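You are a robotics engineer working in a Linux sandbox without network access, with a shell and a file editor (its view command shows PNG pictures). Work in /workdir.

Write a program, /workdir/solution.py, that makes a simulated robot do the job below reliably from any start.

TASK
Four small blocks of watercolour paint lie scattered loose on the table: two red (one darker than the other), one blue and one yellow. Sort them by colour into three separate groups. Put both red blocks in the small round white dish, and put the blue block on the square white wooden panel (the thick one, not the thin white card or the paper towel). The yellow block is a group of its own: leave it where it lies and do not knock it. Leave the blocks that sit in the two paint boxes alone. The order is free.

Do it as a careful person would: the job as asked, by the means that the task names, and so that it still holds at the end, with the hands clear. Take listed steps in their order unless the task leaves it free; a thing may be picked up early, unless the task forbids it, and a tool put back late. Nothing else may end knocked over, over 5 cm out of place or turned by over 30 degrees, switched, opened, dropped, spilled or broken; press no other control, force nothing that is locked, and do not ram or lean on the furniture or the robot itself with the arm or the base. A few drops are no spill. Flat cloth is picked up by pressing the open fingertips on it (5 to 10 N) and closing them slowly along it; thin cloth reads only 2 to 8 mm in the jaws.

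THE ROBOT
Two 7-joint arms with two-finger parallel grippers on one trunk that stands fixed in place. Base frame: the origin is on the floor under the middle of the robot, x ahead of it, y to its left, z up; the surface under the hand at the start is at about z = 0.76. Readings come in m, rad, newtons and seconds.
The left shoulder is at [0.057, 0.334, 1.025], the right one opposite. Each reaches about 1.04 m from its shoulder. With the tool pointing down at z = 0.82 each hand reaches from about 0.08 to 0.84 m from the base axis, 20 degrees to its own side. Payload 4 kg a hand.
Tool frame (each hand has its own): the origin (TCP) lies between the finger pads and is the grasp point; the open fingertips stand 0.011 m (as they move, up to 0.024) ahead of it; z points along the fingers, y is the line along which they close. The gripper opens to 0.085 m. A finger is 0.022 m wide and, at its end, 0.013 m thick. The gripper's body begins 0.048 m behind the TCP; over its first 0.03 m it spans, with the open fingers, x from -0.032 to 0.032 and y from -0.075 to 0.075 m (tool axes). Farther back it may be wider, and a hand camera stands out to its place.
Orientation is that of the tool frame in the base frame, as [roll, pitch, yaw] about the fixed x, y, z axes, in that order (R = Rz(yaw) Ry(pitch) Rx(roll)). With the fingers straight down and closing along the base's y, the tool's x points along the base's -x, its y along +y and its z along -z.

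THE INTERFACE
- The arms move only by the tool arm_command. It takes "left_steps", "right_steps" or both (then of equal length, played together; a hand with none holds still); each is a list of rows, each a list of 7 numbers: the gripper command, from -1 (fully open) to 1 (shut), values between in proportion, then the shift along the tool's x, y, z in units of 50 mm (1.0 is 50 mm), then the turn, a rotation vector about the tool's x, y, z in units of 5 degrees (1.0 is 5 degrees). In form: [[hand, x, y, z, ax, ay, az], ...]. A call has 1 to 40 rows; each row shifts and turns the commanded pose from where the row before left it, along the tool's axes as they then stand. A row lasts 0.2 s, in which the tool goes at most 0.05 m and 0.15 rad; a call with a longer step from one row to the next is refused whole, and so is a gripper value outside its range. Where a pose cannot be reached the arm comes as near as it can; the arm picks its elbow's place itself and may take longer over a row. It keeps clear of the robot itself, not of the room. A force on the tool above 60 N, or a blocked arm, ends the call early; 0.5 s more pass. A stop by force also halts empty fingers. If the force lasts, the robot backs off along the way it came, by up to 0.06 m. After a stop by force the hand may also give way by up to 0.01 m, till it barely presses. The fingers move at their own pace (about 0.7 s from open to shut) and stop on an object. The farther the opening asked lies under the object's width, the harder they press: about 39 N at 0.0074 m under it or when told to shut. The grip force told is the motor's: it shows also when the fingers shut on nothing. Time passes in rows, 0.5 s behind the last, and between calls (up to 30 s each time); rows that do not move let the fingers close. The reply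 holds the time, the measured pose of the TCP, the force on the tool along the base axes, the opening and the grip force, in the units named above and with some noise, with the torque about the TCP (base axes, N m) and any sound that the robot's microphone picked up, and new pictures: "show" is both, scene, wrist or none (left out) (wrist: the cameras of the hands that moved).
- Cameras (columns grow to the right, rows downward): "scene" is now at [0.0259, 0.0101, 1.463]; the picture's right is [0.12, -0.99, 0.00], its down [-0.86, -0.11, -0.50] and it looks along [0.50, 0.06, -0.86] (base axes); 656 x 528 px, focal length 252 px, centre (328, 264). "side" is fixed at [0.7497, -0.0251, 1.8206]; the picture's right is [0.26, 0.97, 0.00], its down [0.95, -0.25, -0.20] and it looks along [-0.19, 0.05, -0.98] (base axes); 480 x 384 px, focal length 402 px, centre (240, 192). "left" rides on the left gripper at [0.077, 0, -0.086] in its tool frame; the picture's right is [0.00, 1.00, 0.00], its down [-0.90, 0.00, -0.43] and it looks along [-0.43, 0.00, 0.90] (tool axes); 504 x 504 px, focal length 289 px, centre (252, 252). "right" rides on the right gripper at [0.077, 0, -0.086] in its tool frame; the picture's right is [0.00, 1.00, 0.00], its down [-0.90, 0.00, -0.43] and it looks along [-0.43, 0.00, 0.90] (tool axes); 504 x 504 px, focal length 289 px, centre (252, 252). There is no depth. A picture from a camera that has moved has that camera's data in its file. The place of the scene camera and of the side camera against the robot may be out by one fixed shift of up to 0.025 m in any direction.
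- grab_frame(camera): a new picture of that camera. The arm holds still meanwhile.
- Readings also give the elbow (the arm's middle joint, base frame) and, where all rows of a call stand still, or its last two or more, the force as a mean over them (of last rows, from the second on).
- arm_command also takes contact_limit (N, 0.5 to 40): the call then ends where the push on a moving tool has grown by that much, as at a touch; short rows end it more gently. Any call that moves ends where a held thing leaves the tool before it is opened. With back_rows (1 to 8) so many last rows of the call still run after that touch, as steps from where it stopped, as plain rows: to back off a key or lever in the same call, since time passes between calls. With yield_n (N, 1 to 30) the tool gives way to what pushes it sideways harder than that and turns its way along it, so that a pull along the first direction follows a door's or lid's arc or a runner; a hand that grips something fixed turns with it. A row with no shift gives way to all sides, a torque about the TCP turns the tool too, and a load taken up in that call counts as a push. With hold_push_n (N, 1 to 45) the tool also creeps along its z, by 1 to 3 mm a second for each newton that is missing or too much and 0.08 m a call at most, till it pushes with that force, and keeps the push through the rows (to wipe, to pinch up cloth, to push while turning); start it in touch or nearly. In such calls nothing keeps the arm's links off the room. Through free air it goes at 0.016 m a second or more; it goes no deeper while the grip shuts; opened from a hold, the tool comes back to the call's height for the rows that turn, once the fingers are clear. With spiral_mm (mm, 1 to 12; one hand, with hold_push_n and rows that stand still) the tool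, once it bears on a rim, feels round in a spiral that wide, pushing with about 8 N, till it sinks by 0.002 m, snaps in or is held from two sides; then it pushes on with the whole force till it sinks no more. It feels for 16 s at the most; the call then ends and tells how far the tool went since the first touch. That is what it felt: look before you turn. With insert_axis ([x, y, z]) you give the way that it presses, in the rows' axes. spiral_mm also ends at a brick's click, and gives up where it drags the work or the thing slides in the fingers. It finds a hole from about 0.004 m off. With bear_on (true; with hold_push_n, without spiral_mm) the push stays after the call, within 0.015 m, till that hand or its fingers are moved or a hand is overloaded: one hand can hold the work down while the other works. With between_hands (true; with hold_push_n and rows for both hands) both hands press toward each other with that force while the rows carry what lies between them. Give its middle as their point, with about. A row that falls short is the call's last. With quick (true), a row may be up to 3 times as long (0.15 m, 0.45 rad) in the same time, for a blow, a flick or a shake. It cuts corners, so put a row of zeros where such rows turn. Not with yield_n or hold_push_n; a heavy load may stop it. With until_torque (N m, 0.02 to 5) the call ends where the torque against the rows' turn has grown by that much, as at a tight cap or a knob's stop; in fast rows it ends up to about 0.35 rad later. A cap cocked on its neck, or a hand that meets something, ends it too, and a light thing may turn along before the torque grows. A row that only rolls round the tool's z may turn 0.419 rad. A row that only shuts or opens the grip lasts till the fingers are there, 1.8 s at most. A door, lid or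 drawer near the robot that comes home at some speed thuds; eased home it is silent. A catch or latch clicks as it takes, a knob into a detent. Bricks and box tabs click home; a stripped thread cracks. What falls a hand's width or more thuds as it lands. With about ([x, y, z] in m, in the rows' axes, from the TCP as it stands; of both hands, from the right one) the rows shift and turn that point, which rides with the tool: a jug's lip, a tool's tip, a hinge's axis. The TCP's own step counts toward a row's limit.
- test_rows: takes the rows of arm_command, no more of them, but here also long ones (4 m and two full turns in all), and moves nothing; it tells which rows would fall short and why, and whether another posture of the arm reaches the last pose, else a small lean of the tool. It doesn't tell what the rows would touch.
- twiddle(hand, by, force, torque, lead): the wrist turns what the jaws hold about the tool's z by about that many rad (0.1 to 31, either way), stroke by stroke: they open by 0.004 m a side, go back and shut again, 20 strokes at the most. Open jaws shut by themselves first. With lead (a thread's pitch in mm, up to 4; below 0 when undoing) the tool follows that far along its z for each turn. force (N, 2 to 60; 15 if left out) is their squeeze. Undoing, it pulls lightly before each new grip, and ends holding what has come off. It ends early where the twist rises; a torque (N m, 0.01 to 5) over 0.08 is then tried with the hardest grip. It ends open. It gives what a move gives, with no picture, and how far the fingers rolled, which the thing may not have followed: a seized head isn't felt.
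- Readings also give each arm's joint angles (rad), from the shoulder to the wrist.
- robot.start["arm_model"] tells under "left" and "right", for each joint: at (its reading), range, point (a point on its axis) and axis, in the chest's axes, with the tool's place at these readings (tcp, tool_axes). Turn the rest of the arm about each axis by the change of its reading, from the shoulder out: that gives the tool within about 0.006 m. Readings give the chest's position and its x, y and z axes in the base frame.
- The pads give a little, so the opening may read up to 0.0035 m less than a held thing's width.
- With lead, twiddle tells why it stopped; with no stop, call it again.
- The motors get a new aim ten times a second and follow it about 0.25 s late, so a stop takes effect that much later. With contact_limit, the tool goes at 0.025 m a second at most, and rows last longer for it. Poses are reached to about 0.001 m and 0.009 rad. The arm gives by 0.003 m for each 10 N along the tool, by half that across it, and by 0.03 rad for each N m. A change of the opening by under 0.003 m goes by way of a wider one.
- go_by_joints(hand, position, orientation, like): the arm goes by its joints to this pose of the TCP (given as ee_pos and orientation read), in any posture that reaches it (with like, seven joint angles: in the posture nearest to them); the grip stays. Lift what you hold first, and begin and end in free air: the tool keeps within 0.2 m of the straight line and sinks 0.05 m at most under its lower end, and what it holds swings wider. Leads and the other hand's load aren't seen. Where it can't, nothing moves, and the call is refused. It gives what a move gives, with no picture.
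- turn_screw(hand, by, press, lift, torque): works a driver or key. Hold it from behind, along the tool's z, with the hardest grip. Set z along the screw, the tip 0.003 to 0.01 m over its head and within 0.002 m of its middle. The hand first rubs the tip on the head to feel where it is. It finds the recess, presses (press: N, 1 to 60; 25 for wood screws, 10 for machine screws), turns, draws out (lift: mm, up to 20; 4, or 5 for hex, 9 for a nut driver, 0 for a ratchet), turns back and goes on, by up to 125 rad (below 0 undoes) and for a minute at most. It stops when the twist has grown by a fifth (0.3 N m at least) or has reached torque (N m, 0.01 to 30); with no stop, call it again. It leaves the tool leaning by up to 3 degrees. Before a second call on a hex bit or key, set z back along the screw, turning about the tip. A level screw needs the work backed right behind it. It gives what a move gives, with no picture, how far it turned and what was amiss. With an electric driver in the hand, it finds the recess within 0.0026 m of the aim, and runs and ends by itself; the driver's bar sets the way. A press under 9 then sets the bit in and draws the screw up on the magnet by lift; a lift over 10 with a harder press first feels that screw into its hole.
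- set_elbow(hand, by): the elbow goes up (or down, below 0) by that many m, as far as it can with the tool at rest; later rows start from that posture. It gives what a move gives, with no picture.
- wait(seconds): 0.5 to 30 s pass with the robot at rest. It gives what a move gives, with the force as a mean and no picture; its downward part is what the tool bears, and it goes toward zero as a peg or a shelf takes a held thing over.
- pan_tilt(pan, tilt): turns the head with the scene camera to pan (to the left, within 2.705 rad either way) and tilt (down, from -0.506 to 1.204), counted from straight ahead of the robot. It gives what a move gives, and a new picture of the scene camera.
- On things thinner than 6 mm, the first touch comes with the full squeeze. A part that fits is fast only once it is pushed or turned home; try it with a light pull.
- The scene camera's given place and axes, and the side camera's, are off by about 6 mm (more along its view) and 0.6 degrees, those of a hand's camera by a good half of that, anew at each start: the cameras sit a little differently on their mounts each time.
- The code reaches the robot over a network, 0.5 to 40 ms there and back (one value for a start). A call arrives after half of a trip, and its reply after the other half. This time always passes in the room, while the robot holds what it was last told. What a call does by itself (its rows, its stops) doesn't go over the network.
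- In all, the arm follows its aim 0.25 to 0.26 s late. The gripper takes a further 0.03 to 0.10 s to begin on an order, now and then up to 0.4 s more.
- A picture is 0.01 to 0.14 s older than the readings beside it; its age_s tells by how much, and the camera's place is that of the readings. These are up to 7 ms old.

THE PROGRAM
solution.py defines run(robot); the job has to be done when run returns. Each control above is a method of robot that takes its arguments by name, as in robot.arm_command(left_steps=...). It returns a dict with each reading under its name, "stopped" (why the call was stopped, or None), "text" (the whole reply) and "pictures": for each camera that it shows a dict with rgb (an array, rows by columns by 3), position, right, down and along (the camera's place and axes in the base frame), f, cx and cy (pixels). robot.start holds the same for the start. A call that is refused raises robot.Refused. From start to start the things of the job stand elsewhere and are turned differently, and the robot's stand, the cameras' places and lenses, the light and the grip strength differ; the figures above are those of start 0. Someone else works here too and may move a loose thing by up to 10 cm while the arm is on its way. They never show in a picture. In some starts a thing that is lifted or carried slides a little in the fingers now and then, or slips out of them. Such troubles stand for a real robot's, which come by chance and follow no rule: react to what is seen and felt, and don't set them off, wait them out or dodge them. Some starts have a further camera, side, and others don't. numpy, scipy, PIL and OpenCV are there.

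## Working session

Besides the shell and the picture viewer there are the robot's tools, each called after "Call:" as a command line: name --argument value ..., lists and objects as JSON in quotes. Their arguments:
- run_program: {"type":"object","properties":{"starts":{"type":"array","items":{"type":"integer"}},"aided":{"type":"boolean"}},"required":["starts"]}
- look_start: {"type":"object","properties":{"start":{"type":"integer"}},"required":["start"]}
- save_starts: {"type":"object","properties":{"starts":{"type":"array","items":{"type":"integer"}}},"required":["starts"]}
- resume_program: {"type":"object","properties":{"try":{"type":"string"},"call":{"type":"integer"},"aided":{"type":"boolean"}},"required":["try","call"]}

Start 0 reads:
time: 0.0
left_ee_pos: [0.4976, 0.2945, 1.0134]
left_orientation: [-3.142, 0.002, -3.141]
left_wrist_force: [0.1, -0.6, 0.0]
left_moment: [-0.04, -0.02, 0.01]
left_gripper_width: 0.0851
left_grip_force: 0.1
left_joint angles: [-0.628, 0.611, -1.199, 1.525, 0.572, 1.398, 2.534]
left_elbow: [0.2464, 0.4769, 1.374]
right_ee_pos: [0.5267, -0.1324, 1.0223]
right_orientation: [3.14, 0.0, 3.141]
right_wrist_force: [0.1, 0.0, -0.1]
right_moment: [0.0, 0.0, -0.02]
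right_gripper_width: 0.0852
right_grip_force: 0.0
right_joint angles: [0.017, 0.583, -0.688, 1.265, 0.36, 1.414, 2.466]
right_elbow: [0.2891, -0.3326, 1.378]
chest position: [0.0, 0.0, 1.0247]
chest axes: [[1.0, -0.0002, 0.0], [0.0002, 1.0, 0.0], [0.0, 0.0, 1.0]]
head pan, tilt: [0.124, 1.042]
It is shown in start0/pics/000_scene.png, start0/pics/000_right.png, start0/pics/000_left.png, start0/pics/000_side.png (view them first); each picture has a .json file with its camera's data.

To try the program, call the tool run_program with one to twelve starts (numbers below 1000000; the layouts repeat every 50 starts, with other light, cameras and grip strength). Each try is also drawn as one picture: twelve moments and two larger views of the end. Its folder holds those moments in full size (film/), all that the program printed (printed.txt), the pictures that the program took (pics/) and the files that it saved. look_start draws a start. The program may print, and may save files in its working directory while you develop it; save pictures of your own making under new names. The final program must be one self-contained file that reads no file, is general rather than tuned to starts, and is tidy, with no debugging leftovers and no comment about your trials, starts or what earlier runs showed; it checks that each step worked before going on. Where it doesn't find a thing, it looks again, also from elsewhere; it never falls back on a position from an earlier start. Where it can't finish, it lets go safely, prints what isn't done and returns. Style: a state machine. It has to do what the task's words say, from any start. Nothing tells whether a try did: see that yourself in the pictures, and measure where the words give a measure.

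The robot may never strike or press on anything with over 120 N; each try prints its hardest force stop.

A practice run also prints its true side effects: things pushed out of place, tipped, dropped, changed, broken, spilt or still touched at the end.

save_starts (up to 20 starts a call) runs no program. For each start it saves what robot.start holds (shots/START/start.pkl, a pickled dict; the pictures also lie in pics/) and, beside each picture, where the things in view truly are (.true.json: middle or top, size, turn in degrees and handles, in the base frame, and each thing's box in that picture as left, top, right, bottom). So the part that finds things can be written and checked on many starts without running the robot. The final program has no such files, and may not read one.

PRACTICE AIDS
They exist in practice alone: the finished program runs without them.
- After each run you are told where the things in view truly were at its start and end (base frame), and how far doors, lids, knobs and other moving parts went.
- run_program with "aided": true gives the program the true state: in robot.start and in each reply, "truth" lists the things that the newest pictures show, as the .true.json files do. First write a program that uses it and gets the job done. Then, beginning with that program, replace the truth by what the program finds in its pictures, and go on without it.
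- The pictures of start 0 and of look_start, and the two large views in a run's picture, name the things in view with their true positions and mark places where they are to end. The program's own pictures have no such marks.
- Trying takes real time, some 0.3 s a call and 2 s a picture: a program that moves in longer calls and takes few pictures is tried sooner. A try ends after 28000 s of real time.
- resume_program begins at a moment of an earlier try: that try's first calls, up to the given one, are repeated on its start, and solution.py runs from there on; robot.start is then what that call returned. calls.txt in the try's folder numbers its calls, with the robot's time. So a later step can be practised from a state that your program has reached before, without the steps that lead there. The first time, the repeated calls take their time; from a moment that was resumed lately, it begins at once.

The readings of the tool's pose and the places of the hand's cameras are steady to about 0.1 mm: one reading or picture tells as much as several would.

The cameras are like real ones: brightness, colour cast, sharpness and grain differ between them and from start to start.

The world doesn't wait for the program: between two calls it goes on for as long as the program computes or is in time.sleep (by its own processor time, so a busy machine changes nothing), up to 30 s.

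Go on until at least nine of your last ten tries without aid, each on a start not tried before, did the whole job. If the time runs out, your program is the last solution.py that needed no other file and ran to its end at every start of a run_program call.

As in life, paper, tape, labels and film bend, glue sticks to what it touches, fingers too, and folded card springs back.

```bash
cd /workdir; ls -laR . | head -50; cat start0/pics/*.json; nproc; python3 -c "import cv2, scipy, numpy; print(cv2.__version__, scipy.__version__, numpy.__version__)"; pip list 2>/dev/null
```

```text
.:
total 16
drwxr-xr-x  4 agent agent 4096 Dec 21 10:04 .
drwxr-xr-x 22 root  root  4096 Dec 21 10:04 ..
drwxr-xr-x  2 agent agent 4096 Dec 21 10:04 pics
drwxr-xr-x  3 agent agent 4096 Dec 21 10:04 start0

./pics:
total 8
drwxr-xr-x 2 agent agent 4096 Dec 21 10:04 .
drwxr-xr-x 4 agent agent 4096 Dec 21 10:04 ..

./start0:
total 12
drwxr-xr-x 3 agent agent 4096 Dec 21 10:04 .
drwxr-xr-x 4 agent agent 4096 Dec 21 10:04 ..
drwxr-xr-x 2 agent agent 4096 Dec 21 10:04 pics

./start0/pics:
total 1416
drwxr-xr-x 2 agent agent   4096 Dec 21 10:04 .
drwxr-xr-x 3 agent agent   4096 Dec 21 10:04 ..
-rw-r--r-- 1 agent agent    193 Jan  1  1970 000_left.json
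-rw-r--r-- 1 agent agent 332935 Jan  1  1970 000_left.png
-rw-r--r-- 1 agent agent    195 Jan  1  1970 000_right.json
-rw-r--r-- 1 agent agent 334862 Jan  1  1970 000_right.png
-rw-r--r-- 1 agent agent    196 Jan  1  1970 000_scene.json
-rw-r--r-- 1 agent agent 461358 Jan  1  1970 000_scene.png
-rw-r--r-- 1 agent agent    198 Jan  1  1970 000_side.json
-rw-r--r-- 1 agent agent 286765 Jan  1  1970 000_side.png
{"position": [0.4202, 0.2945, 1.0995], "right": [-0.0002, 1.0, 0.0004], "down": [0.9024, -0.0, 0.4309], "along": [0.4309, 0.0005, -0.9024], "f": 288.6, "cx": 252.0, "cy": 252.0, "age_s": 0.124}{"position": [0.45, -0.1315, 1.1094], "right": [-0.0005, 1.0, 0.0032], "down": [0.9029, -0.0009, 0.4299], "along": [0.4299, 0.0031, -0.9029], "f": 288.6, "cx": 252.0, "cy": 252.0, "age_s": 0.111}{"position": [0.0259, 0.0101, 1.463], "right": [0.1234, -0.9924, 0.0], "down": [-0.857, -0.1066, -0.5042], "along": [0.5003, 0.0622, -0.8636], "f": 252.1, "cx": 328.0, "cy": 264.0, "age_s": 0.103}{"position": [0.7497, -0.0251, 1.8206], "right": [0.2592, 0.9658, 0.0], "down": [0.9471, -0.2541, -0.1962], "along": [-0.1895, 0.0509, -0.9806], "f": 401.5, "cx": 240.0, "cy": 192.0, "age_s": 0.105}2
4.12.0 1.16.1 2.3.5
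```

View /workdir/start0/pics/000_scene.png

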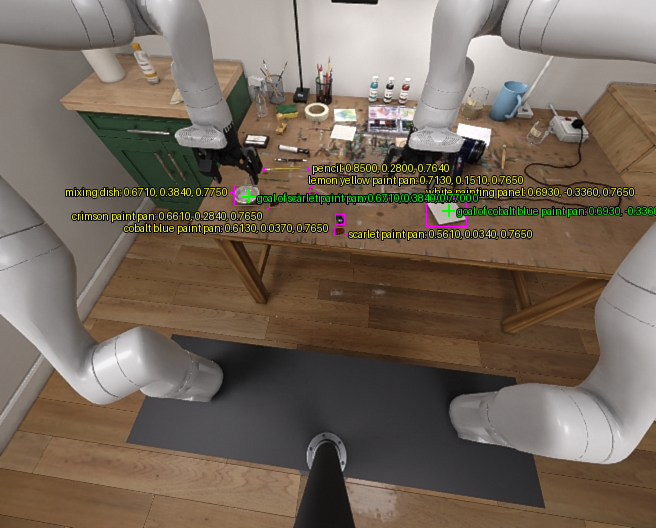

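View /workdir/start0/pics/000_right.png

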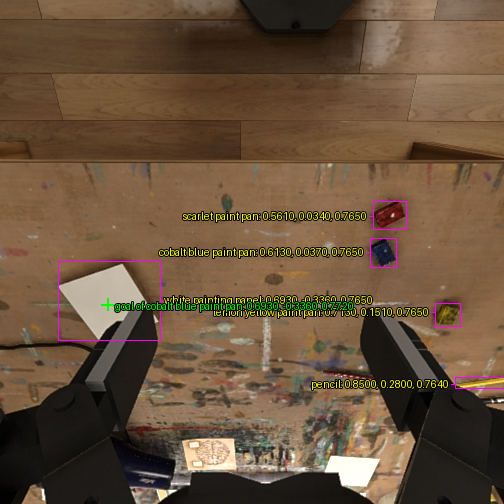

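View /workdir/start0/pics/000_left.png

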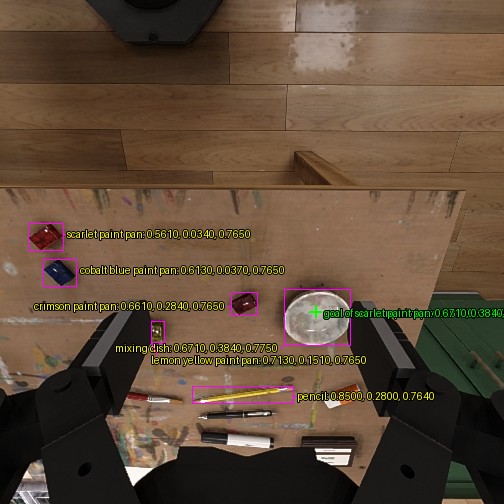

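View /workdir/start0/pics/000_side.png

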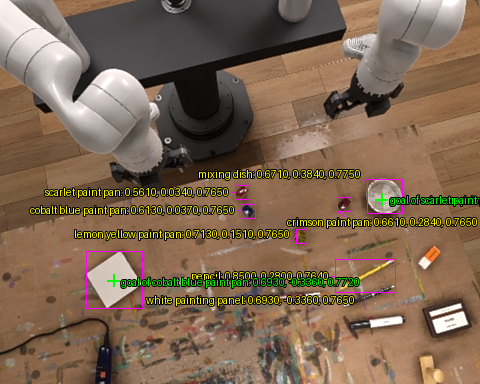

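Call:
save_starts --starts '[0,1,2,3,4,5,6,7,8,9,10,11,12,13,14,15,16,17,18,19]'

```text
shots/0: start.pkl, pics/000_scene.true.json, pics/000_right.true.json, pics/000_left.true.json, pics/000_side.true.json
shots/1: start.pkl, pics/000_scene.true.json, pics/000_right.true.json, pics/000_left.true.json, pics/000_side.true.json
shots/2: start.pkl, pics/000_scene.true.json, pics/000_right.true.json, pics/000_left.true.json, pics/000_side.true.json
shots/3: start.pkl, pics/000_scene.true.json, pics/000_right.true.json, pics/000_left.true.json, pics/000_side.true.json
shots/4: start.pkl, pics/000_scene.true.json, pics/000_right.true.json, pics/000_left.true.json, pics/000_side.true.json
shots/5: start.pkl, pics/000_scene.true.json, pics/000_right.true.json, pics/000_left.true.json, pics/000_side.true.json
shots/6: start.pkl, pics/000_scene.true.json, pics/000_right.true.json, pics/000_left.true.json, pics/000_side.true.json
shots/7: start.pkl, pics/000_scene.true.json, pics/000_right.true.json, pics/000_left.true.json, pics/000_side.true.json
shots/8: start.pkl, pics/000_scene.true.json, pics/000_right.true.json, pics/000_left.true.json, pics/000_side.true.json
shots/9: start.pkl, pics/000_scene.true.json, pics/000_right.true.json, pics/000_left.true.json, pics/000_side.true.json
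shots/10: start.pkl, pics/000_scene.true.json, pics/000_right.true.json, pics/000_left.true.json, pics/000_side.true.json
shots/11: start.pkl, pics/000_scene.true.json, pics/000_right.true.json, pics/000_left.true.json, pics/000_side.true.json
shots/12: start.pkl, pics/000_scene.true.json, pics/000_right.true.json, pics/000_left.true.json, pics/000_side.true.json
shots/13: start.pkl, pics/000_scene.true.json, pics/000_right.true.json, pics/000_left.true.json, pics/000_side.true.json
shots/14: start.pkl, pics/000_scene.true.json, pics/000_right.true.json, pics/000_left.true.json, pics/000_side.true.json
shots/15: start.pkl, pics/000_scene.true.json, pics/000_right.true.json, pics/000_left.true.json, pics/000_side.true.json
shots/16: start.pkl, pics/000_scene.true.json, pics/000_right.true.json, pics/000_left.true.json, pics/000_side.true.json
shots/17: start.pkl, pics/000_scene.true.json, pics/000_right.true.json, pics/000_left.true.json, pics/000_side.true.json
shots/18: start.pkl, pics/000_scene.true.json, pics/000_right.true.json, pics/000_left.true.json, pics/000_side.true.json
shots/19: start.pkl, pics/000_scene.true.json, pics/000_right.true.json, pics/000_left.true.json, pics/000_side.true.json
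```

```bash
cd /workdir; ls shots/0 shots/0/pics; cat shots/0/pics/000_left.true.json; echo; cat shots/0/pics/000_side.true.json; python3 -c "
import pickle
d=pickle.load(open('shots/0/start.pkl','rb'))
for k,v in d.items():
    if k=='pictures':
        for c,p in v.items(): print(c,{a:(b.shape if a=='rgb' else b) for a,b in p.items()})
    else: print(k,repr(v))
"
```

```text
shots/0:
pics
start.pkl

shots/0/pics:
000_left.json
000_left.png
000_left.true.json
000_right.json
000_right.png
000_right.true.json
000_scene.json
000_scene.png
000_scene.true.json
000_side.json
000_side.png
000_side.true.json
{"time_s": 0.0, "things": [{"name": "crimson paint pan", "centre": [0.661, 0.284, 0.765], "size": [0.021, 0.032, 0.01], "yaw": -149.0, "tilt": 0, "foot_top_z": [0.76, 0.77], "box": [231, 292, 257, 315]}, {"name": "mixing dish", "centre": [0.671, 0.384, 0.775], "size": [0.09, 0.088, 0.029], "yaw": -123.0, "tilt": 0, "foot_top_z": [0.76, 0.789], "box": [284, 289, 350, 345]}, {"name": "scarlet paint pan", "centre": [0.561, 0.034, 0.765], "size": [0.021, 0.032, 0.01], "yaw": -149.0, "tilt": 0, "foot_top_z": [0.76, 0.77], "box": [28, 223, 63, 250]}, {"name": "cobalt blue paint pan", "centre": [0.613, 0.037, 0.765], "size": [0.021, 0.032, 0.01], "yaw": 121.0, "tilt": 0, "foot_top_z": [0.76, 0.77], "box": [43, 259, 76, 286]}, {"name": "white painting panel", "centre": [0.693, -0.336, 0.765], "size": [0.102, 0.102, 0.01], "yaw": -70.0, "tilt": 0, "foot_top_z": [0.76, 0.769]}, {"name": "lemon yellow paint pan", "centre": [0.713, 0.151, 0.765], "size": [0.021, 0.032, 0.01], "yaw": 86.0, "tilt": 0, "foot_top_z": [0.76, 0.77], "box": [151, 321, 164, 342]}, {"name": "pencil", "centre": [0.85, 0.28, 0.764], "size": [0.172, 0.008, 0.008], "yaw": -78.0, "tilt": 0, "foot_top_z": [0.76, 0.768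], "box": [192, 386, 293, 403]}]}
{"time_s": 0.0, "things": [{"name": "crimson paint pan", "centre": [0.661, 0.284, 0.765], "size": [0.021, 0.032, 0.01], "yaw": -149.0, "tilt": 0, "foot_top_z": [0.76, 0.77], "box": [337, 197, 351, 211]}, {"name": "mixing dish", "centre": [0.671, 0.384, 0.775], "size": [0.09, 0.088, 0.029], "yaw": -123.0, "tilt": 0, "foot_top_z": [0.76, 0.789], "box": [367, 179, 402, 213]}, {"name": "scarlet paint pan", "centre": [0.561, 0.034, 0.765], "size": [0.021, 0.032, 0.01], "yaw": -149.0, "tilt": 0, "foot_top_z": [0.76, 0.77], "box": [235, 185, 249, 199]}, {"name": "cobalt blue paint pan", "centre": [0.613, 0.037, 0.765], "size": [0.021, 0.032, 0.01], "yaw": 121.0, "tilt": 0, "foot_top_z": [0.76, 0.77], "box": [241, 204, 255, 218]}, {"name": "white painting panel", "centre": [0.693, -0.336, 0.765], "size": [0.102, 0.102, 0.01], "yaw": -70.0, "tilt": 0, "foot_top_z": [0.76, 0.769], "box": [86, 251, 142, 308]}, {"name": "lemon yellow paint pan", "centre": [0.713, 0.151, 0.765], "size": [0.021, 0.032, 0.01], "yaw": 86.0, "tilt": 0, "foot_top_z": [0.76, 0.77], "box": [296, 229, 307, 243]}, {"name": "pencil", "centre": [0.85, 0.28, 0.764], "size": [0.172, 0.008, 0.008], "yaw": -78.0, "tilt": 0, "foot_top_z": [0.76, 0.768], "box": [335, 259, 395, 292]}]}stopped None
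text 'time: 0.0\nleft_ee_pos: [0.4976, 0.2945, 1.0134]\nleft_orientation: [-3.142, 0.002, -3.141]\nleft_wrist_force: [0.1, -0.6, 0.0]\nleft_moment: [-0.04, -0.02, 0.01]\nleft_gripper_width: 0.0851\nleft_grip_force: 0.1\nleft_joint angles: [-0.628, 0.611, -1.199, 1.525, 0.572, 1.398, 2.534]\nleft_elbow: [0.2464, 0.4769, 1.374]\nright_ee_pos: [0.5267, -0.1324, 1.0223]\nright_orientation: [3.14, 0.0, 3.141]\nright_wrist_force: [0.1, 0.0, -0.1]\nright_moment: [0.0, 0.0, -0.02]\nright_gripper_width: 0.0852\nright_grip_force: 0.0\nright_joint angles: [0.017, 0.583, -0.688, 1.265, 0.36, 1.414, 2.466]\nright_elbow: [0.2891, -0.3326, 1.378]\nchest position: [0.0, 0.0, 1.0247]\nchest axes: [[1.0, -0.0002, 0.0], [0.0002, 1.0, 0.0], [0.0, 0.0, 1.0]]\nhead pan, tilt: [0.124, 1.042]'
time 0.0
left_ee_pos [0.4976, 0.2945, 1.0134]
left_orientation [-3.142, 0.002, -3.141]
left_wrist_force [0.1, -0.6, 0.0]
left_moment [-0.04, -0.02, 0.01]
left_gripper_width 0.0851
left_grip_force 0.1
left_joint angles [-0.628, 0.611, -1.199, 1.525, 0.572, 1.398, 2.534]
left_elbow [0.2464, 0.4769, 1.374]
right_ee_pos [0.5267, -0.1324, 1.0223]
right_orientation [3.14, 0.0, 3.141]
right_wrist_force [0.1, 0.0, -0.1]
right_moment [0.0, 0.0, -0.02]
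right_gripper_width 0.0852
right_grip_force 0.0
right_joint angles [0.017, 0.583, -0.688, 1.265, 0.36, 1.414, 2.466]
right_elbow [0.2891, -0.3326, 1.378]
chest position [0.0, 0.0, 1.0247]
chest axes [[1.0, -0.0002, 0.0], [0.0002, 1.0, 0.0], [0.0, 0.0, 1.0]]
head pan, tilt [0.124, 1.042]
scene {'position': array([0.0259, 0.0101, 1.463 ]), 'right': array([ 0.1234, -0.9924,  0.    ]), 'down': array([-0.857 , -0.1066, -0.5042]), 'along': array([ 0.5003,  0.0622, -0.8636]), 'f': 252.1, 'cx': 328.0, 'cy': 264.0, 'age_s': 0.103, 'rgb': (528, 656, 3)}
right {'position': array([ 0.45  , -0.1315,  1.1094]), 'right': array([-5.0e-04,  1.0e+00,  3.2e-03]), 'down': array([ 9.029e-01, -9.000e-04,  4.299e-01]), 'along': array([ 0.4299,  0.0031, -0.9029]), 'f': 288.6, 'cx': 252.0, 'cy': 252.0, 'age_s': 0.111, 'rgb': (504, 504, 3)}
left {'position': array([0.4202, 0.2945, 1.0995]), 'right': array([-2.e-04,  1.e+00,  4.e-04]), 'down': array([ 0.9024, -0.    ,  0.4309]), 'along': array([ 4.309e-01,  5.000e-04, -9.024e-01]), 'f': 288.6, 'cx': 252.0, 'cy': 252.0, 'age_s': 0.124, 'rgb': (504, 504, 3)}
side {'position': array([ 0.7497, -0.0251,  1.8206]), 'right': array([0.2592, 0.9658, 0.    ]), 'down': array([ 0.9471, -0.2541, -0.1962]), 'along': array([-0.1895,  0.0509, -0.9806]), 'f': 401.5, 'cx': 240.0, 'cy': 192.0, 'age_s': 0.105, 'rgb': (384, 480, 3)}
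arm_model {'left': {'at': [-0.62884, 0.61034, -1.19834, 1.52507, 0.57282, 1.39783, 2.53404], 'range': [[-3.05433, 3.05433], [-2.19911, 2.19911], [-3.05433, 3.05433], [0.03491, 2.53073], [-3.05433, 3.05433], [-2.04204, 2.04204], [-3.05433, 3.05433]], 'point': [[0.06, 0.33, -0.1284], [0.0568, 0.3343, 0.0], [0.1506, 0.4104, 0.1724], [0.2455, 0.4766, 0.3482], [0.4117, 0.3547, 0.316], [0.4973, 0.295, 0.2979], [0.4974, 0.2948, 0.1305]], 'axis': [[0.0, 0.0, -1.0], [-0.5881, 0.8088, 0.0], [0.4635, 0.337, 0.8195], [0.4034, 0.7432, -0.5338], [0.8093, -0.562, -0.1709], [0.5704, 0.8214, 0.0003], [0.0012, -0.0005, -1.0]], 'slides': [False, False, False, False, False, False, False], 'tcp': [0.4975, 0.2947, -0.0116], 'tool_axes': [[-1.0, -0.0006, -0.0012], [-0.0006, 1.0, -0.0005], [0.0012, -0.0005, -1.0]]}, 'right': {'at': [0.01763, 0.58329, -0.68801, 1.26501, 0.36024, 1.41389, 2.46528], 'range': [[-3.05433, 3.05433], [-2.19911, 2.19911], [-3.05433, 3.05433], [0.03491, 2.53073], [-3.05433, 3.05433], [-2.04204, 2.04204], [-3.05433, 3.05433]], 'point': [[0.06, -0.33, -0.1284], [0.0601, -0.3354, 0.0], [0.1761, -0.3397, 0.1756], [0.2885, -0.3328, 0.3534], [0.4454, -0.1988, 0.3234], [0.5269, -0.1331, 0.3071], [0.5268, -0.1326, 0.1396]], 'axis': [[0.0, 0.0, 1.0], [-0.0177, 0.9998, 0.0], [-0.5507, -0.0098, -0.8346], [-0.5436, 0.763, 0.3498], [-0.7698, -0.6193, 0.1545], [-0.6266, 0.7793, 0.0016], [-0.0003, -0.0023, 1.0]], 'slides': [False, False, False, False, False, False, False], 'tcp': [0.5269, -0.1323, -0.0024], 'tool_axes': [[-1.0, -0.0009, -0.0003], [-0.0009, 1.0, 0.0023], [0.0003, 0.0023, -1.0]]}}
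```

Call:
save_starts --starts '[20,21,22,23,24,25,26,27,28,29]'

```text
shots/20: start.pkl, pics/000_scene.true.json, pics/000_right.true.json, pics/000_left.true.json, pics/000_side.true.json
shots/21: start.pkl, pics/000_scene.true.json, pics/000_right.true.json, pics/000_left.true.json, pics/000_side.true.json
shots/22: start.pkl, pics/000_scene.true.json, pics/000_right.true.json, pics/000_left.true.json, pics/000_side.true.json
shots/23: start.pkl, pics/000_scene.true.json, pics/000_right.true.json, pics/000_left.true.json, pics/000_side.true.json
shots/24: start.pkl, pics/000_scene.true.json, pics/000_right.true.json, pics/000_left.true.json, pics/000_side.true.json
shots/25: start.pkl, pics/000_scene.true.json, pics/000_right.true.json, pics/000_left.true.json, pics/000_side.true.json
shots/26: start.pkl, pics/000_scene.true.json, pics/000_right.true.json, pics/000_left.true.json, pics/000_side.true.json
shots/27: start.pkl, pics/000_scene.true.json, pics/000_right.true.json, pics/000_left.true.json, pics/000_side.true.json
shots/28: start.pkl, pics/000_scene.true.json, pics/000_right.true.json, pics/000_left.true.json, pics/000_side.true.json
shots/29: start.pkl, pics/000_scene.true.json, pics/000_right.true.json, pics/000_left.true.json, pics/000_side.true.json
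```

```bash
cd /workdir; cat > summ.py <<'E'
import pickle,json,glob,os
import numpy as np
def truth(s):
    T={}
    for f in glob.glob(f'shots/{s}/pics/*.true.json'):
        for t in json.load(open(f))['things']: T[t['name']]=t
    return T
def load(s): return pickle.load(open(f'shots/{s}/start.pkl','rb'))
if __name__=='__main__':
  for s in sorted(int(x) for x in os.listdir('shots')):
    d=load(s);T=truth(s)
    print(s,list(d['pictures']),d['left_ee_pos'],d['right_ee_pos'],d['left_orientation'],d['right_orientation'],d['head pan, tilt'],[p['f'] for p in d['pictures'].values()])
    print('    ',' | '.join(f"{n.split()[0]} {t['centre']} {t['yaw']}" for n,t in sorted(T.items())))
    print('    ',[t['size'] for n,t in sorted(T.items())])
E
python3 summ.py
```

```text
0 ['scene', 'right', 'left', 'side'] [0.4976, 0.2945, 1.0134] [0.5267, -0.1324, 1.0223] [-3.142, 0.002, -3.141] [3.14, 0.0, 3.141] [0.124, 1.042] [252.1, 288.6, 288.6, 401.5]
     cobalt [0.613, 0.037, 0.765] 121.0 | crimson [0.661, 0.284, 0.765] -149.0 | lemon [0.713, 0.151, 0.765] 86.0 | mixing [0.671, 0.384, 0.775] -123.0 | pencil [0.85, 0.28, 0.764] -78.0 | scarlet [0.561, 0.034, 0.765] -149.0 | white [0.693, -0.336, 0.765] -70.0
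     [[0.021, 0.032, 0.01], [0.021, 0.032, 0.01], [0.021, 0.032, 0.01], [0.09, 0.088, 0.029], [0.172, 0.008, 0.008], [0.021, 0.032, 0.01], [0.102, 0.102, 0.01]]
1 ['scene', 'right', 'left', 'side'] [0.5363, 0.088, 1.0021] [0.5052, -0.3713, 1.0377] [-3.141, 0.0, -3.142] [-3.141, 0.002, 3.141] [-0.11, 0.654] [251.1, 288.6, 288.6, 350.6]
     cobalt [0.737, -0.038, 0.765] -42.0 | crimson [0.605, 0.049, 0.765] -47.0 | lemon [0.695, -0.326, 0.765] -64.0 | mixing [0.724, 0.132, 0.775] -34.0 | scarlet [0.751, -0.131, 0.765] -42.0 | white [0.672, -0.533, 0.765] 81.0 | wide [0.9, 0.08, 0.765] 78.0
     [[0.021, 0.032, 0.01], [0.021, 0.032, 0.01], [0.021, 0.032, 0.01], [0.09, 0.088, 0.029], [0.021, 0.032, 0.01], [0.102, 0.102, 0.01], [0.2, 0.012, 0.011]]
2 ['scene', 'right', 'left', 'side'] [0.445, 0.4417, 1.0604] [0.376, -0.0089, 1.0603] [3.141, 0.0, -3.142] [3.141, 0.002, -3.142] [0.18, 0.819] [323.1, 288.6, 288.6, 392.2]
     cobalt [0.685, 0.129, 0.765] 131.0 | crimson [0.63, 0.504, 0.765] -23.0 | lemon [0.542, 0.384, 0.765] 7.0 | mixing [0.725, 0.319, 0.775] -149.0 | scarlet [0.694, 0.218, 0.765] 10.0 | white [0.643, -0.153, 0.765] -119.0
     [[0.021, 0.032, 0.01], [0.021, 0.032, 0.01], [0.021, 0.032, 0.01], [0.09, 0.088, 0.029], [0.021, 0.032, 0.01], [0.102, 0.102, 0.01]]
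3 ['scene', 'right', 'left', 'side'] [0.5263, 0.1353, 0.9919] [0.5403, -0.4756, 0.994] [3.141, 0.0, 3.141] [-3.141, 0.0, -3.142] [-0.086, 0.969] [272.2, 288.6, 288.6, 318.2]
     cobalt [0.711, -0.158, 0.765] 88.0 | crimson [0.603, -0.077, 0.765] 155.0 | lemon [0.687, -0.044, 0.765] -1.0 | mixing [0.641, 0.104, 0.775] 93.0 | scarlet [0.609, -0.143, 0.765] 122.0 | white [0.649, -0.527, 0.765] 176.0 | wide [0.9, 0.13, 0.765] 78.0
     [[0.021, 0.032, 0.01], [0.021, 0.032, 0.01], [0.021, 0.032, 0.01], [0.09, 0.088, 0.029], [0.021, 0.032, 0.01], [0.102, 0.102, 0.01], [0.2, 0.012, 0.011]]
4 ['scene', 'right', 'left', 'side'] [0.5284, 0.127, 1.0197] [0.4924, -0.3577, 1.0295] [3.141, 0.0, 3.141] [3.142, 0.002, -3.141] [-0.11, 0.883] [281.9, 288.6, 288.6, 424.4]
     cobalt [0.785, -0.302, 0.765] -73.0 | crimson [0.784, 0.092, 0.765] 16.0 | lemon [0.628, -0.224, 0.765] -53.0 | mixing [0.691, 0.143, 0.775] 26.0 | scarlet [0.787, -0.036, 0.765] -148.0 | white [0.665, -0.503, 0.765] -8.0
     [[0.021, 0.032, 0.01], [0.021, 0.032, 0.01], [0.021, 0.032, 0.01], [0.09, 0.088, 0.029], [0.021, 0.032, 0.01], [0.102, 0.102, 0.01]]
5 ['scene', 'right', 'left', 'side'] [0.5496, 0.3019, 0.9911] [0.4399, -0.1343, 1.0577] [-3.141, 0.0, -3.141] [-3.141, 0.0, -3.141] [0.061, 0.997] [276.3, 288.6, 288.6, 391.5]
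     cobalt [0.753, -0.018, 0.765] -96.0 | crimson [0.774, 0.285, 0.765] 155.0 | eraser [0.9, 0.45, 0.766] -60.0 | lemon [0.579, 0.155, 0.765] 37.0 | mixing [0.74, 0.45, 0.775] 54.0 | pencil [0.9, 0.28, 0.764] -78.0 | scarlet [0.665, 0.118, 0.765] 29.0 | white [0.72, -0.146, 0.765] 179.0
     [[0.021, 0.032, 0.01], [0.021, 0.032, 0.01], [0.062, 0.022, 0.012], [0.021, 0.032, 0.01], [0.09, 0.088, 0.029], [0.172, 0.008, 0.008], [0.021, 0.032, 0.01], [0.102, 0.102, 0.01]]
6 ['scene', 'right', 'left', 'side'] [0.4377, 0.1405, 1.0593] [0.5777, -0.3793, 0.9703] [3.142, 0.0, 3.142] [3.141, 0.002, -3.141] [-0.143, 1.065] [280.0, 288.6, 288.6, 378.6]Traceback (most recent call last):
  File "/workdir/summ.py", line 13, in <module>
    print('    ',' | '.join(f"{n.split()[0]} {t['centre']} {t['yaw']}" for n,t in sorted(T.items())))
                 ~~~~~~~~~~^^^^^^^^^^^^^^^^^^^^^^^^^^^^^^^^^^^^^^^^^^^^^^^^^^^^^^^^^^^^^^^^^^^^^^^^^
  File "/workdir/summ.py", line 13, in <genexpr>
    print('    ',' | '.join(f"{n.split()[0]} {t['centre']} {t['yaw']}" for n,t in sorted(T.items())))
                                                            ~^^^^^^^
KeyError: 'yaw'
```

```bash
cd /workdir; sed -i "s/{t\['yaw'\]}/{t.get('yaw')}/; s/t\['size'\] for/t.get('size') for/" summ.py; python3 summ.py | awk 'NR%3!=0' | cut -c1-330
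```

```text
0 ['scene', 'right', 'left', 'side'] [0.4976, 0.2945, 1.0134] [0.5267, -0.1324, 1.0223] [-3.142, 0.002, -3.141] [3.14, 0.0, 3.141] [0.124, 1.042] [252.1, 288.6, 288.6, 401.5]
     cobalt [0.613, 0.037, 0.765] 121.0 | crimson [0.661, 0.284, 0.765] -149.0 | lemon [0.713, 0.151, 0.765] 86.0 | mixing [0.671, 0.384, 0.775] -123.0 | pencil [0.85, 0.28, 0.764] -78.0 | scarlet [0.561, 0.034, 0.765] -149.0 | white [0.693, -0.336, 0.765] -70.0
1 ['scene', 'right', 'left', 'side'] [0.5363, 0.088, 1.0021] [0.5052, -0.3713, 1.0377] [-3.141, 0.0, -3.142] [-3.141, 0.002, 3.141] [-0.11, 0.654] [251.1, 288.6, 288.6, 350.6]
     cobalt [0.737, -0.038, 0.765] -42.0 | crimson [0.605, 0.049, 0.765] -47.0 | lemon [0.695, -0.326, 0.765] -64.0 | mixing [0.724, 0.132, 0.775] -34.0 | scarlet [0.751, -0.131, 0.765] -42.0 | white [0.672, -0.533, 0.765] 81.0 | wide [0.9, 0.08, 0.765] 78.0
2 ['scene', 'right', 'left', 'side'] [0.445, 0.4417, 1.0604] [0.376, -0.0089, 1.0603] [3.141, 0.0, -3.142] [3.141, 0.002, -3.142] [0.18, 0.819] [323.1, 288.6, 288.6, 392.2]
     cobalt [0.685, 0.129, 0.765] 131.0 | crimson [0.63, 0.504, 0.765] -23.0 | lemon [0.542, 0.384, 0.765] 7.0 | mixing [0.725, 0.319, 0.775] -149.0 | scarlet [0.694, 0.218, 0.765] 10.0 | white [0.643, -0.153, 0.765] -119.0
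3 ['scene', 'right', 'left', 'side'] [0.5263, 0.1353, 0.9919] [0.5403, -0.4756, 0.994] [3.141, 0.0, 3.141] [-3.141, 0.0, -3.142] [-0.086, 0.969] [272.2, 288.6, 288.6, 318.2]
     cobalt [0.711, -0.158, 0.765] 88.0 | crimson [0.603, -0.077, 0.765] 155.0 | lemon [0.687, -0.044, 0.765] -1.0 | mixing [0.641, 0.104, 0.775] 93.0 | scarlet [0.609, -0.143, 0.765] 122.0 | white [0.649, -0.527, 0.765] 176.0 | wide [0.9, 0.13, 0.765] 78.0
4 ['scene', 'right', 'left', 'side'] [0.5284, 0.127, 1.0197] [0.4924, -0.3577, 1.0295] [3.141, 0.0, 3.141] [3.142, 0.002, -3.141] [-0.11, 0.883] [281.9, 288.6, 288.6, 424.4]
     cobalt [0.785, -0.302, 0.765] -73.0 | crimson [0.784, 0.092, 0.765] 16.0 | lemon [0.628, -0.224, 0.765] -53.0 | mixing [0.691, 0.143, 0.775] 26.0 | scarlet [0.787, -0.036, 0.765] -148.0 | white [0.665, -0.503, 0.765] -8.0
5 ['scene', 'right', 'left', 'side'] [0.5496, 0.3019, 0.9911] [0.4399, -0.1343, 1.0577] [-3.141, 0.0, -3.141] [-3.141, 0.0, -3.141] [0.061, 0.997] [276.3, 288.6, 288.6, 391.5]
     cobalt [0.753, -0.018, 0.765] -96.0 | crimson [0.774, 0.285, 0.765] 155.0 | eraser [0.9, 0.45, 0.766] -60.0 | lemon [0.579, 0.155, 0.765] 37.0 | mixing [0.74, 0.45, 0.775] 54.0 | pencil [0.9, 0.28, 0.764] -78.0 | scarlet [0.665, 0.118, 0.765] 29.0 | white [0.72, -0.146, 0.765] 179.0
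6 ['scene', 'right', 'left', 'side'] [0.4377, 0.1405, 1.0593] [0.5777, -0.3793, 0.9703] [3.142, 0.0, 3.142] [3.141, 0.002, -3.141] [-0.143, 1.065] [280.0, 288.6, 288.6, 378.6]
     cobalt [0.683, 0.015, 0.765] -152.0 | cool [0.955, -0.339, 0.791] None | crimson [0.594, 0.052, 0.765] -34.0 | dryer [0.975, -0.436, 0.807] None | dryer [0.902, -0.345, 0.801] None | dryer [0.922, -0.349, 0.805] None | lemon [0.566, -0.214, 0.765] -163.0 | mixing [0.624, 0.251, 0.775] -84.0 | scarlet [0.698, -0.121, 0.765] 
7 ['scene', 'right', 'left', 'side'] [0.4647, 0.2814, 1.0574] [0.4536, -0.0737, 1.0465] [-3.142, 0.0, -3.142] [3.141, 0.0, 3.141] [0.028, 0.695] [307.5, 288.6, 288.6, 467.3]
     cobalt [0.698, 0.315, 0.765] 94.0 | crimson [0.759, 0.113, 0.765] -98.0 | lemon [0.753, -0.089, 0.765] -88.0 | mixing [0.728, 0.458, 0.775] 18.0 | scarlet [0.73, -0.035, 0.765] 95.0 | white [0.622, -0.097, 0.765] 141.0
8 ['scene', 'right', 'left', 'side'] [0.444, 0.1198, 1.0732] [0.4939, -0.2262, 1.0032] [-3.141, 0.0, -3.141] [-3.141, 0.0, -3.142] [-0.002, 1.094] [265.3, 288.6, 288.6, 497.0]
     cobalt [0.644, -0.116, 0.765] -172.0 | crimson [0.705, 0.175, 0.765] 96.0 | lemon [0.633, -0.03, 0.765] 178.0 | mixing [0.603, 0.151, 0.775] 17.0 | scarlet [0.654, -0.181, 0.765] 2.0 | white [0.55, -0.279, 0.765] -90.0
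9 ['scene', 'right', 'left', 'side'] [0.517, 0.4242, 0.9803] [0.4566, -0.0556, 0.9694] [3.141, 0.0, -3.141] [3.141, 0.0, -3.141] [0.084, 0.852] [318.6, 288.6, 288.6, 475.6]
     cobalt [0.639, 0.236, 0.765] -39.0 | crimson [0.74, 0.293, 0.765] -84.0 | eraser [0.9, 0.5, 0.766] -60.0 | lemon [0.778, 0.248, 0.765] -84.0 | mixing [0.6, 0.411, 0.775] -103.0 | pencil [0.9, 0.33, 0.764] -78.0 | scarlet [0.604, 0.088, 0.765] -43.0 | white [0.677, -0.116, 0.765] 132.0
10 ['scene', 'right', 'left', 'side'] [0.5279, 0.3386, 1.0043] [0.5229, -0.1465, 1.0051] [3.142, 0.002, 3.139] [-3.14, 0.0, 3.141] [0.115, 0.684] [281.2, 288.6, 288.6, 328.1]
     cobalt [0.568, 0.082, 0.765] 111.0 | crimson [0.684, 0.154, 0.765] 76.0 | lemon [0.695, 0.21, 0.765] -51.0 | mixing [0.672, 0.474, 0.775] 97.0 | pencil [0.9, 0.38, 0.764] -78.0 | scarlet [0.714, 0.075, 0.765] -126.0 | white [0.663, -0.328, 0.765] -24.0
11 ['scene', 'right', 'left', 'side'] [0.5293, 0.122, 1.0002] [0.4527, -0.3008, 1.0514] [-3.141, 0.0, 3.141] [3.141, 0.0, 3.14] [-0.182, 0.932] [259.6, 288.6, 288.6, 436.0]
     cobalt [0.792, -0.198, 0.765] 154.0 | crimson [0.757, -0.068, 0.765] 25.0 | lemon [0.568, -0.355, 0.765] 52.0 | mixing [0.685, 0.134, 0.775] 11.0 | scarlet [0.629, -0.177, 0.765] -116.0 | white [0.608, -0.581, 0.765] 29.0 | wide [0.9, 0.08, 0.765] 78.0
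12 ['scene', 'right', 'left', 'side'] [0.4561, 0.2956, 1.0501] [0.3738, -0.0417, 1.0742] [-3.141, 0.002, 3.142] [3.141, 0.0, 3.141] [0.082, 1.052] [278.1, 288.6, 288.6, 474.0]
     cobalt [0.61, 0.195, 0.765] -130.0 | crimson [0.691, 0.351, 0.765] -117.0 | lemon [0.693, 0.182, 0.765] -176.0 | mixing [0.594, 0.382, 0.775] -33.0 | scarlet [0.633, 0.026, 0.765] 75.0 | white [0.592, -0.084, 0.765] -85.0
13 ['scene', 'right', 'left', 'side'] [0.4895, 0.3025, 1.0743] [0.5126, -0.181, 0.9701] [-3.141, 0.0, -3.141] [3.141, 0.0, 3.141] [0.084, 0.887] [254.8, 288.6, 288.6, 475.9]
     cobalt [0.708, 0.037, 0.765] -112.0 | crimson [0.649, 0.166, 0.765] -88.0 | lemon [0.831, 0.031, 0.765] -78.0 | mixing [0.815, 0.39, 0.775] -126.0 | scarlet [0.698, 0.193, 0.765] 22.0 | white [0.827, -0.219, 0.765] -99.0
14 ['scene', 'right', 'left', 'side'] [0.4026, 0.6563, 0.9817] [0.4285, -0.1663, 1.0561] [3.141, 0.0, 3.141] [3.141, 0.0, -3.141] [-0.14, 1.007] [255.0, 288.6, 288.6, 342.2]
     cobalt [0.832, -0.246, 0.765] -168.0 | crimson [0.675, 0.208, 0.765] 56.0 | lemon [0.626, 0.061, 0.765] -40.0 | mixing [0.771, 0.281, 0.775] 176.0 | scarlet [0.804, -0.082, 0.765] -6.0 | white [0.66, -0.157, 0.765] 26.0
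15 ['scene', 'right', 'left', 'side'] [0.4519, 0.3024, 1.0375] [0.4279, -0.169, 1.0699] [-3.141, 0.002, -3.142] [3.14, 0.002, 3.142] [-0.091, 1.026] [255.4, 288.6, 288.6, 493.3]
     cobalt [0.624, 0.077, 0.765] 78.0 | crimson [0.654, 0.308, 0.765] 71.0 | lemon [0.66, 0.221, 0.765] -36.0 | mixing [0.763, 0.239, 0.775] -171.0 | scarlet [0.652, -0.102, 0.765] 176.0 | white [0.727, -0.197, 0.765] 14.0
16 ['scene', 'right', 'left', 'side'] [0.5329, 0.1067, 0.9769] [0.4554, -0.2965, 1.0622] [3.142, 0.0, 3.141] [3.141, 0.0, 3.141] [-0.286, 0.763] [264.4, 288.6, 288.6, 404.5]
     cobalt [0.674, -0.028, 0.765] 93.0 | crimson [0.689, -0.068, 0.765] -104.0 | lemon [0.832, -0.297, 0.765] -89.0 | mixing [0.826, 0.122, 0.775] 75.0 | scarlet [0.751, -0.434, 0.765] -111.0 | white [0.778, -0.607, 0.765] 144.0
17 ['scene', 'right', 'left', 'side'] [0.4987, 0.3804, 1.0113] [0.5323, -0.1099, 0.999] [-3.141, 0.0, 3.142] [3.141, 0.0, 3.14] [0.309, 0.848] [328.1, 288.6, 288.6, 402.3]
     cobalt [0.755, 0.117, 0.765] 55.0 | crimson [0.669, 0.177, 0.765] -120.0 | lemon [0.663, 0.134, 0.765] -103.0 | mixing [0.696, 0.358, 0.775] 84.0 | scarlet [0.744, 0.171, 0.765] 84.0 | white [0.787, -0.034, 0.765] 17.0
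18 ['scene', 'right', 'left', 'side'] [0.5295, 0.3238, 0.9655] [0.4483, -0.1023, 1.0478] [3.142, 0.0, -3.141] [3.141, 0.0, 3.142] [-0.054, 0.602] [289.5, 288.6, 288.6, 476.1]
     cobalt [0.639, 0.1, 0.765] 18.0 | crimson [0.83, 0.266, 0.765] -19.0 | lemon [0.767, 0.262, 0.765] 113.0 | mixing [0.711, 0.343, 0.775] -169.0 | scarlet [0.823, 0.019, 0.765] 65.0 | white [0.736, -0.118, 0.765] 95.0
19 ['scene', 'right', 'left', 'side'] [0.4414, 0.1291, 1.0658] [0.4527, -0.3005, 1.0629] [3.141, 0.0, 3.141] [3.141, 0.0, -3.141] [-0.244, 0.761] [269.8, 288.6, 288.6, 360.3]
     cobalt [0.728, 0.188, 0.765] 69.0 | crimson [0.642, -0.056, 0.765] 8.0 | lemon [0.628, -0.226, 0.765] 30.0 | mixing [0.629, 0.063, 0.775] -27.0 | scarlet [0.562, -0.144, 0.765] -178.0 | white [0.608, -0.402, 0.765] 90.0
20 ['scene', 'right', 'left', 'side'] [0.4295, 0.1641, 1.0639] [0.503, -0.2059, 1.0014] [-3.142, 0.0, -3.142] [-3.142, 0.002, 3.141] [-0.166, 0.763] [302.1, 288.6, 288.6, 527.5]
     cobalt [0.74, 0.143, 0.765] 134.0 | crimson [0.66, -0.174, 0.765] -22.0 | lemon [0.535, -0.199, 0.765] -94.0 | mixing [0.687, 0.235, 0.775] -73.0 | scarlet [0.695, 0.087, 0.765] 88.0 | white [0.599, -0.381, 0.765] -129.0
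21 ['scene', 'right', 'left', 'side'] [0.454, 0.2983, 1.053] [0.4585, -0.0358, 0.9817] [3.138, 0.0, 3.142] [3.142, 0.0, 3.141] [0.279, 0.754] [305.6, 288.6, 288.6, 527.5]
     cobalt [0.703, 0.123, 0.765] 69.0 | crimson [0.778, 0.362, 0.765] -116.0 | lemon [0.667, 0.037, 0.765] -142.0 | mixing [0.682, 0.277, 0.775] 86.0 | scarlet [0.574, 0.006, 0.765] -154.0 | white [0.76, 0.031, 0.765] 77.0
22 ['scene', 'right', 'left', 'side'] [0.4995, 0.2136, 0.9921] [0.4833, -0.2493, 1.0725] [3.142, 0.0, 3.141] [-3.142, 0.002, -3.142] [0.038, 0.634] [301.6, 288.6, 288.6, 415.9]
     cobalt [0.713, -0.057, 0.765] 24.0 | crimson [0.698, 0.141, 0.765] -101.0 | lemon [0.613, -0.171, 0.765] 87.0 | mixing [0.787, 0.262, 0.775] 2.0 | scarlet [0.835, -0.054, 0.765] -159.0 | white [0.816, -0.272, 0.765] -88.0
23 ['scene', 'right', 'left', 'side'] [0.3751, 0.0285, 1.0341] [0.5511, -0.3817, 0.9968] [-3.142, 0.0, 3.141] [-3.141, 0.002, 3.142] [-0.321, 0.92] [277.8, 288.6, 288.6, 340.1]
     cobalt [0.782, 0.028, 0.765] 86.0 | crimson [0.663, -0.05, 0.765] -46.0 | lemon [0.775, -0.18, 0.765] 129.0 | mixing [0.827, 0.112, 0.775] 0.0 | scarlet [0.689, -0.453, 0.765] 45.0 | white [0.79, -0.607, 0.765] -61.0
24 ['scene', 'right', 'left', 'side'] [0.4487, 0.1005, 1.0667] [0.5037, -0.2899, 0.9819] [-3.142, 0.0, 3.142] [-3.141, 0.0, 3.142] [-0.379, 0.717] [312.6, 288.6, 288.6, 456.4]
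     cobalt [0.63, 0.078, 0.765] 96.0 | crimson [0.659, -0.107, 0.765] -51.0 | lemon [0.572, -0.169, 0.765] 110.0 | mixing [0.756, 0.109, 0.775] 143.0 | scarlet [0.702, -0.018, 0.765] -91.0 | white [0.738, -0.472, 0.765] 156.0
25 ['scene', 'right', 'left', 'side'] [0.4942, 0.3859, 1.0487] [0.5381, -0.0787, 0.9896] [-3.141, 0.0, -3.141] [3.141, 0.002, 3.142] [0.096, 0.972] [258.7, 288.6, 288.6, 424.3]
     cobalt [0.575, 0.224, 0.765] 179.0 | crimson [0.57, -0.004, 0.765] 174.0 | lemon [0.528, 0.283, 0.765] -158.0 | mixing [0.651, 0.375, 0.775] 17.0 | scarlet [0.647, 0.166, 0.765] -171.0 | white [0.727, 0.044, 0.765] -162.0 | wide [0.85, 0.13, 0.765] 78.0
26 ['scene', 'right', 'left', 'side'] [0.4554, 0.296, 1.0393] [0.4516, -0.0855, 1.0712] [-3.142, 0.0, -3.142] [3.14, 0.0, -3.142] [0.038, 0.813] [328.4, 288.6, 288.6, 370.8]
     cobalt [0.579, 0.313, 0.765] -88.0 | crimson [0.589, 0.374, 0.765] -48.0 | lemon [0.617, -0.004, 0.765] -170.0 | mixing [0.785, 0.322, 0.775] -67.0 | scarlet [0.781, 0.143, 0.765] 11.0 | white [0.774, -0.203, 0.765] -86.0
27 ['scene', 'right', 'left', 'side'] [0.492, 0.2309, 1.031] [0.5019, -0.2089, 1.0357] [3.141, 0.0, 3.142] [3.141, 0.002, 3.14] [0.059, 0.625] [271.4, 288.6, 288.6, 413.2]
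     cobalt [0.791, -0.078, 0.765] -154.0 | crimson [0.592, 0.13, 0.765] -19.0 | lemon [0.596, -0.02, 0.765] 80.0 | mixing [0.674, 0.48, 0.775] -159.0 | scarlet [0.607, -0.176, 0.765] -148.0 | white [0.735, -0.232, 0.765] 24.0
28 ['scene', 'right', 'left', 'side'] [0.5251, 0.1403, 1.0221] [0.465, -0.2818, 1.0203] [3.142, 0.0, 3.142] [-3.142, 0.002, 3.14] [-0.002, 0.866] [252.5, 288.6, 288.6, 396.5]
     cobalt [0.779, -0.168, 0.765] 21.0 | crimson [0.729, 0.146, 0.765] 83.0 | lemon [0.76, -0.02, 0.765] 73.0 | mixing [0.618, 0.101, 0.775] -79.0 | scarlet [0.692, -0.173, 0.765] 82.0 | white [0.63, -0.416, 0.765] -26.0
29 ['scene', 'right', 'left', 'side'] [0.4898, 0.2354, 1.0631] [0.5228, -0.1475, 1.0002] [-3.14, 0.002, -3.141] [-3.14, 0.0, -3.141] [-0.045, 0.691] [333.9, 288.6, 288.6, 456.2]
     cobalt [0.694, 0.057, 0.765] 72.0 | crimson [0.629, 0.212, 0.765] 179.0 | lemon [0.722, -0.089, 0.765] 146.0 | mixing [0.843, 0.145, 0.775] -60.0 | scarlet [0.641, 0.27, 0.765] 73.0 | white [0.796, -0.22, 0.765] 67.0
```

```bash
cd /workdir; cat > mont.py <<'E'
from summ import *
import cv2
def mont(ims,cols):
    h=max(i.shape[0] for i in ims);w=max(i.shape[1] for i in ims)
    rows=-(-len(ims)//cols)
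    M=np.zeros((rows*h,cols*w,3),np.uint8)
    for k,i in enumerate(ims):
        M[k//cols*h:k//cols*h+i.shape[0],k%cols*w:k%cols*w+i.shape[1]]=i
    return M
def save(n,M): cv2.imwrite(n,M[...,::-1])
if __name__=='__main__':
    ims=[]
    for s in range(1,7):
        d=load(s)
        ims+=[d['pictures']['right']['rgb'],d['pictures']['left']['rgb']]
    save('pics/m1.png',mont(ims,4))
E
python3 mont.py
```

```text
(no output)
```

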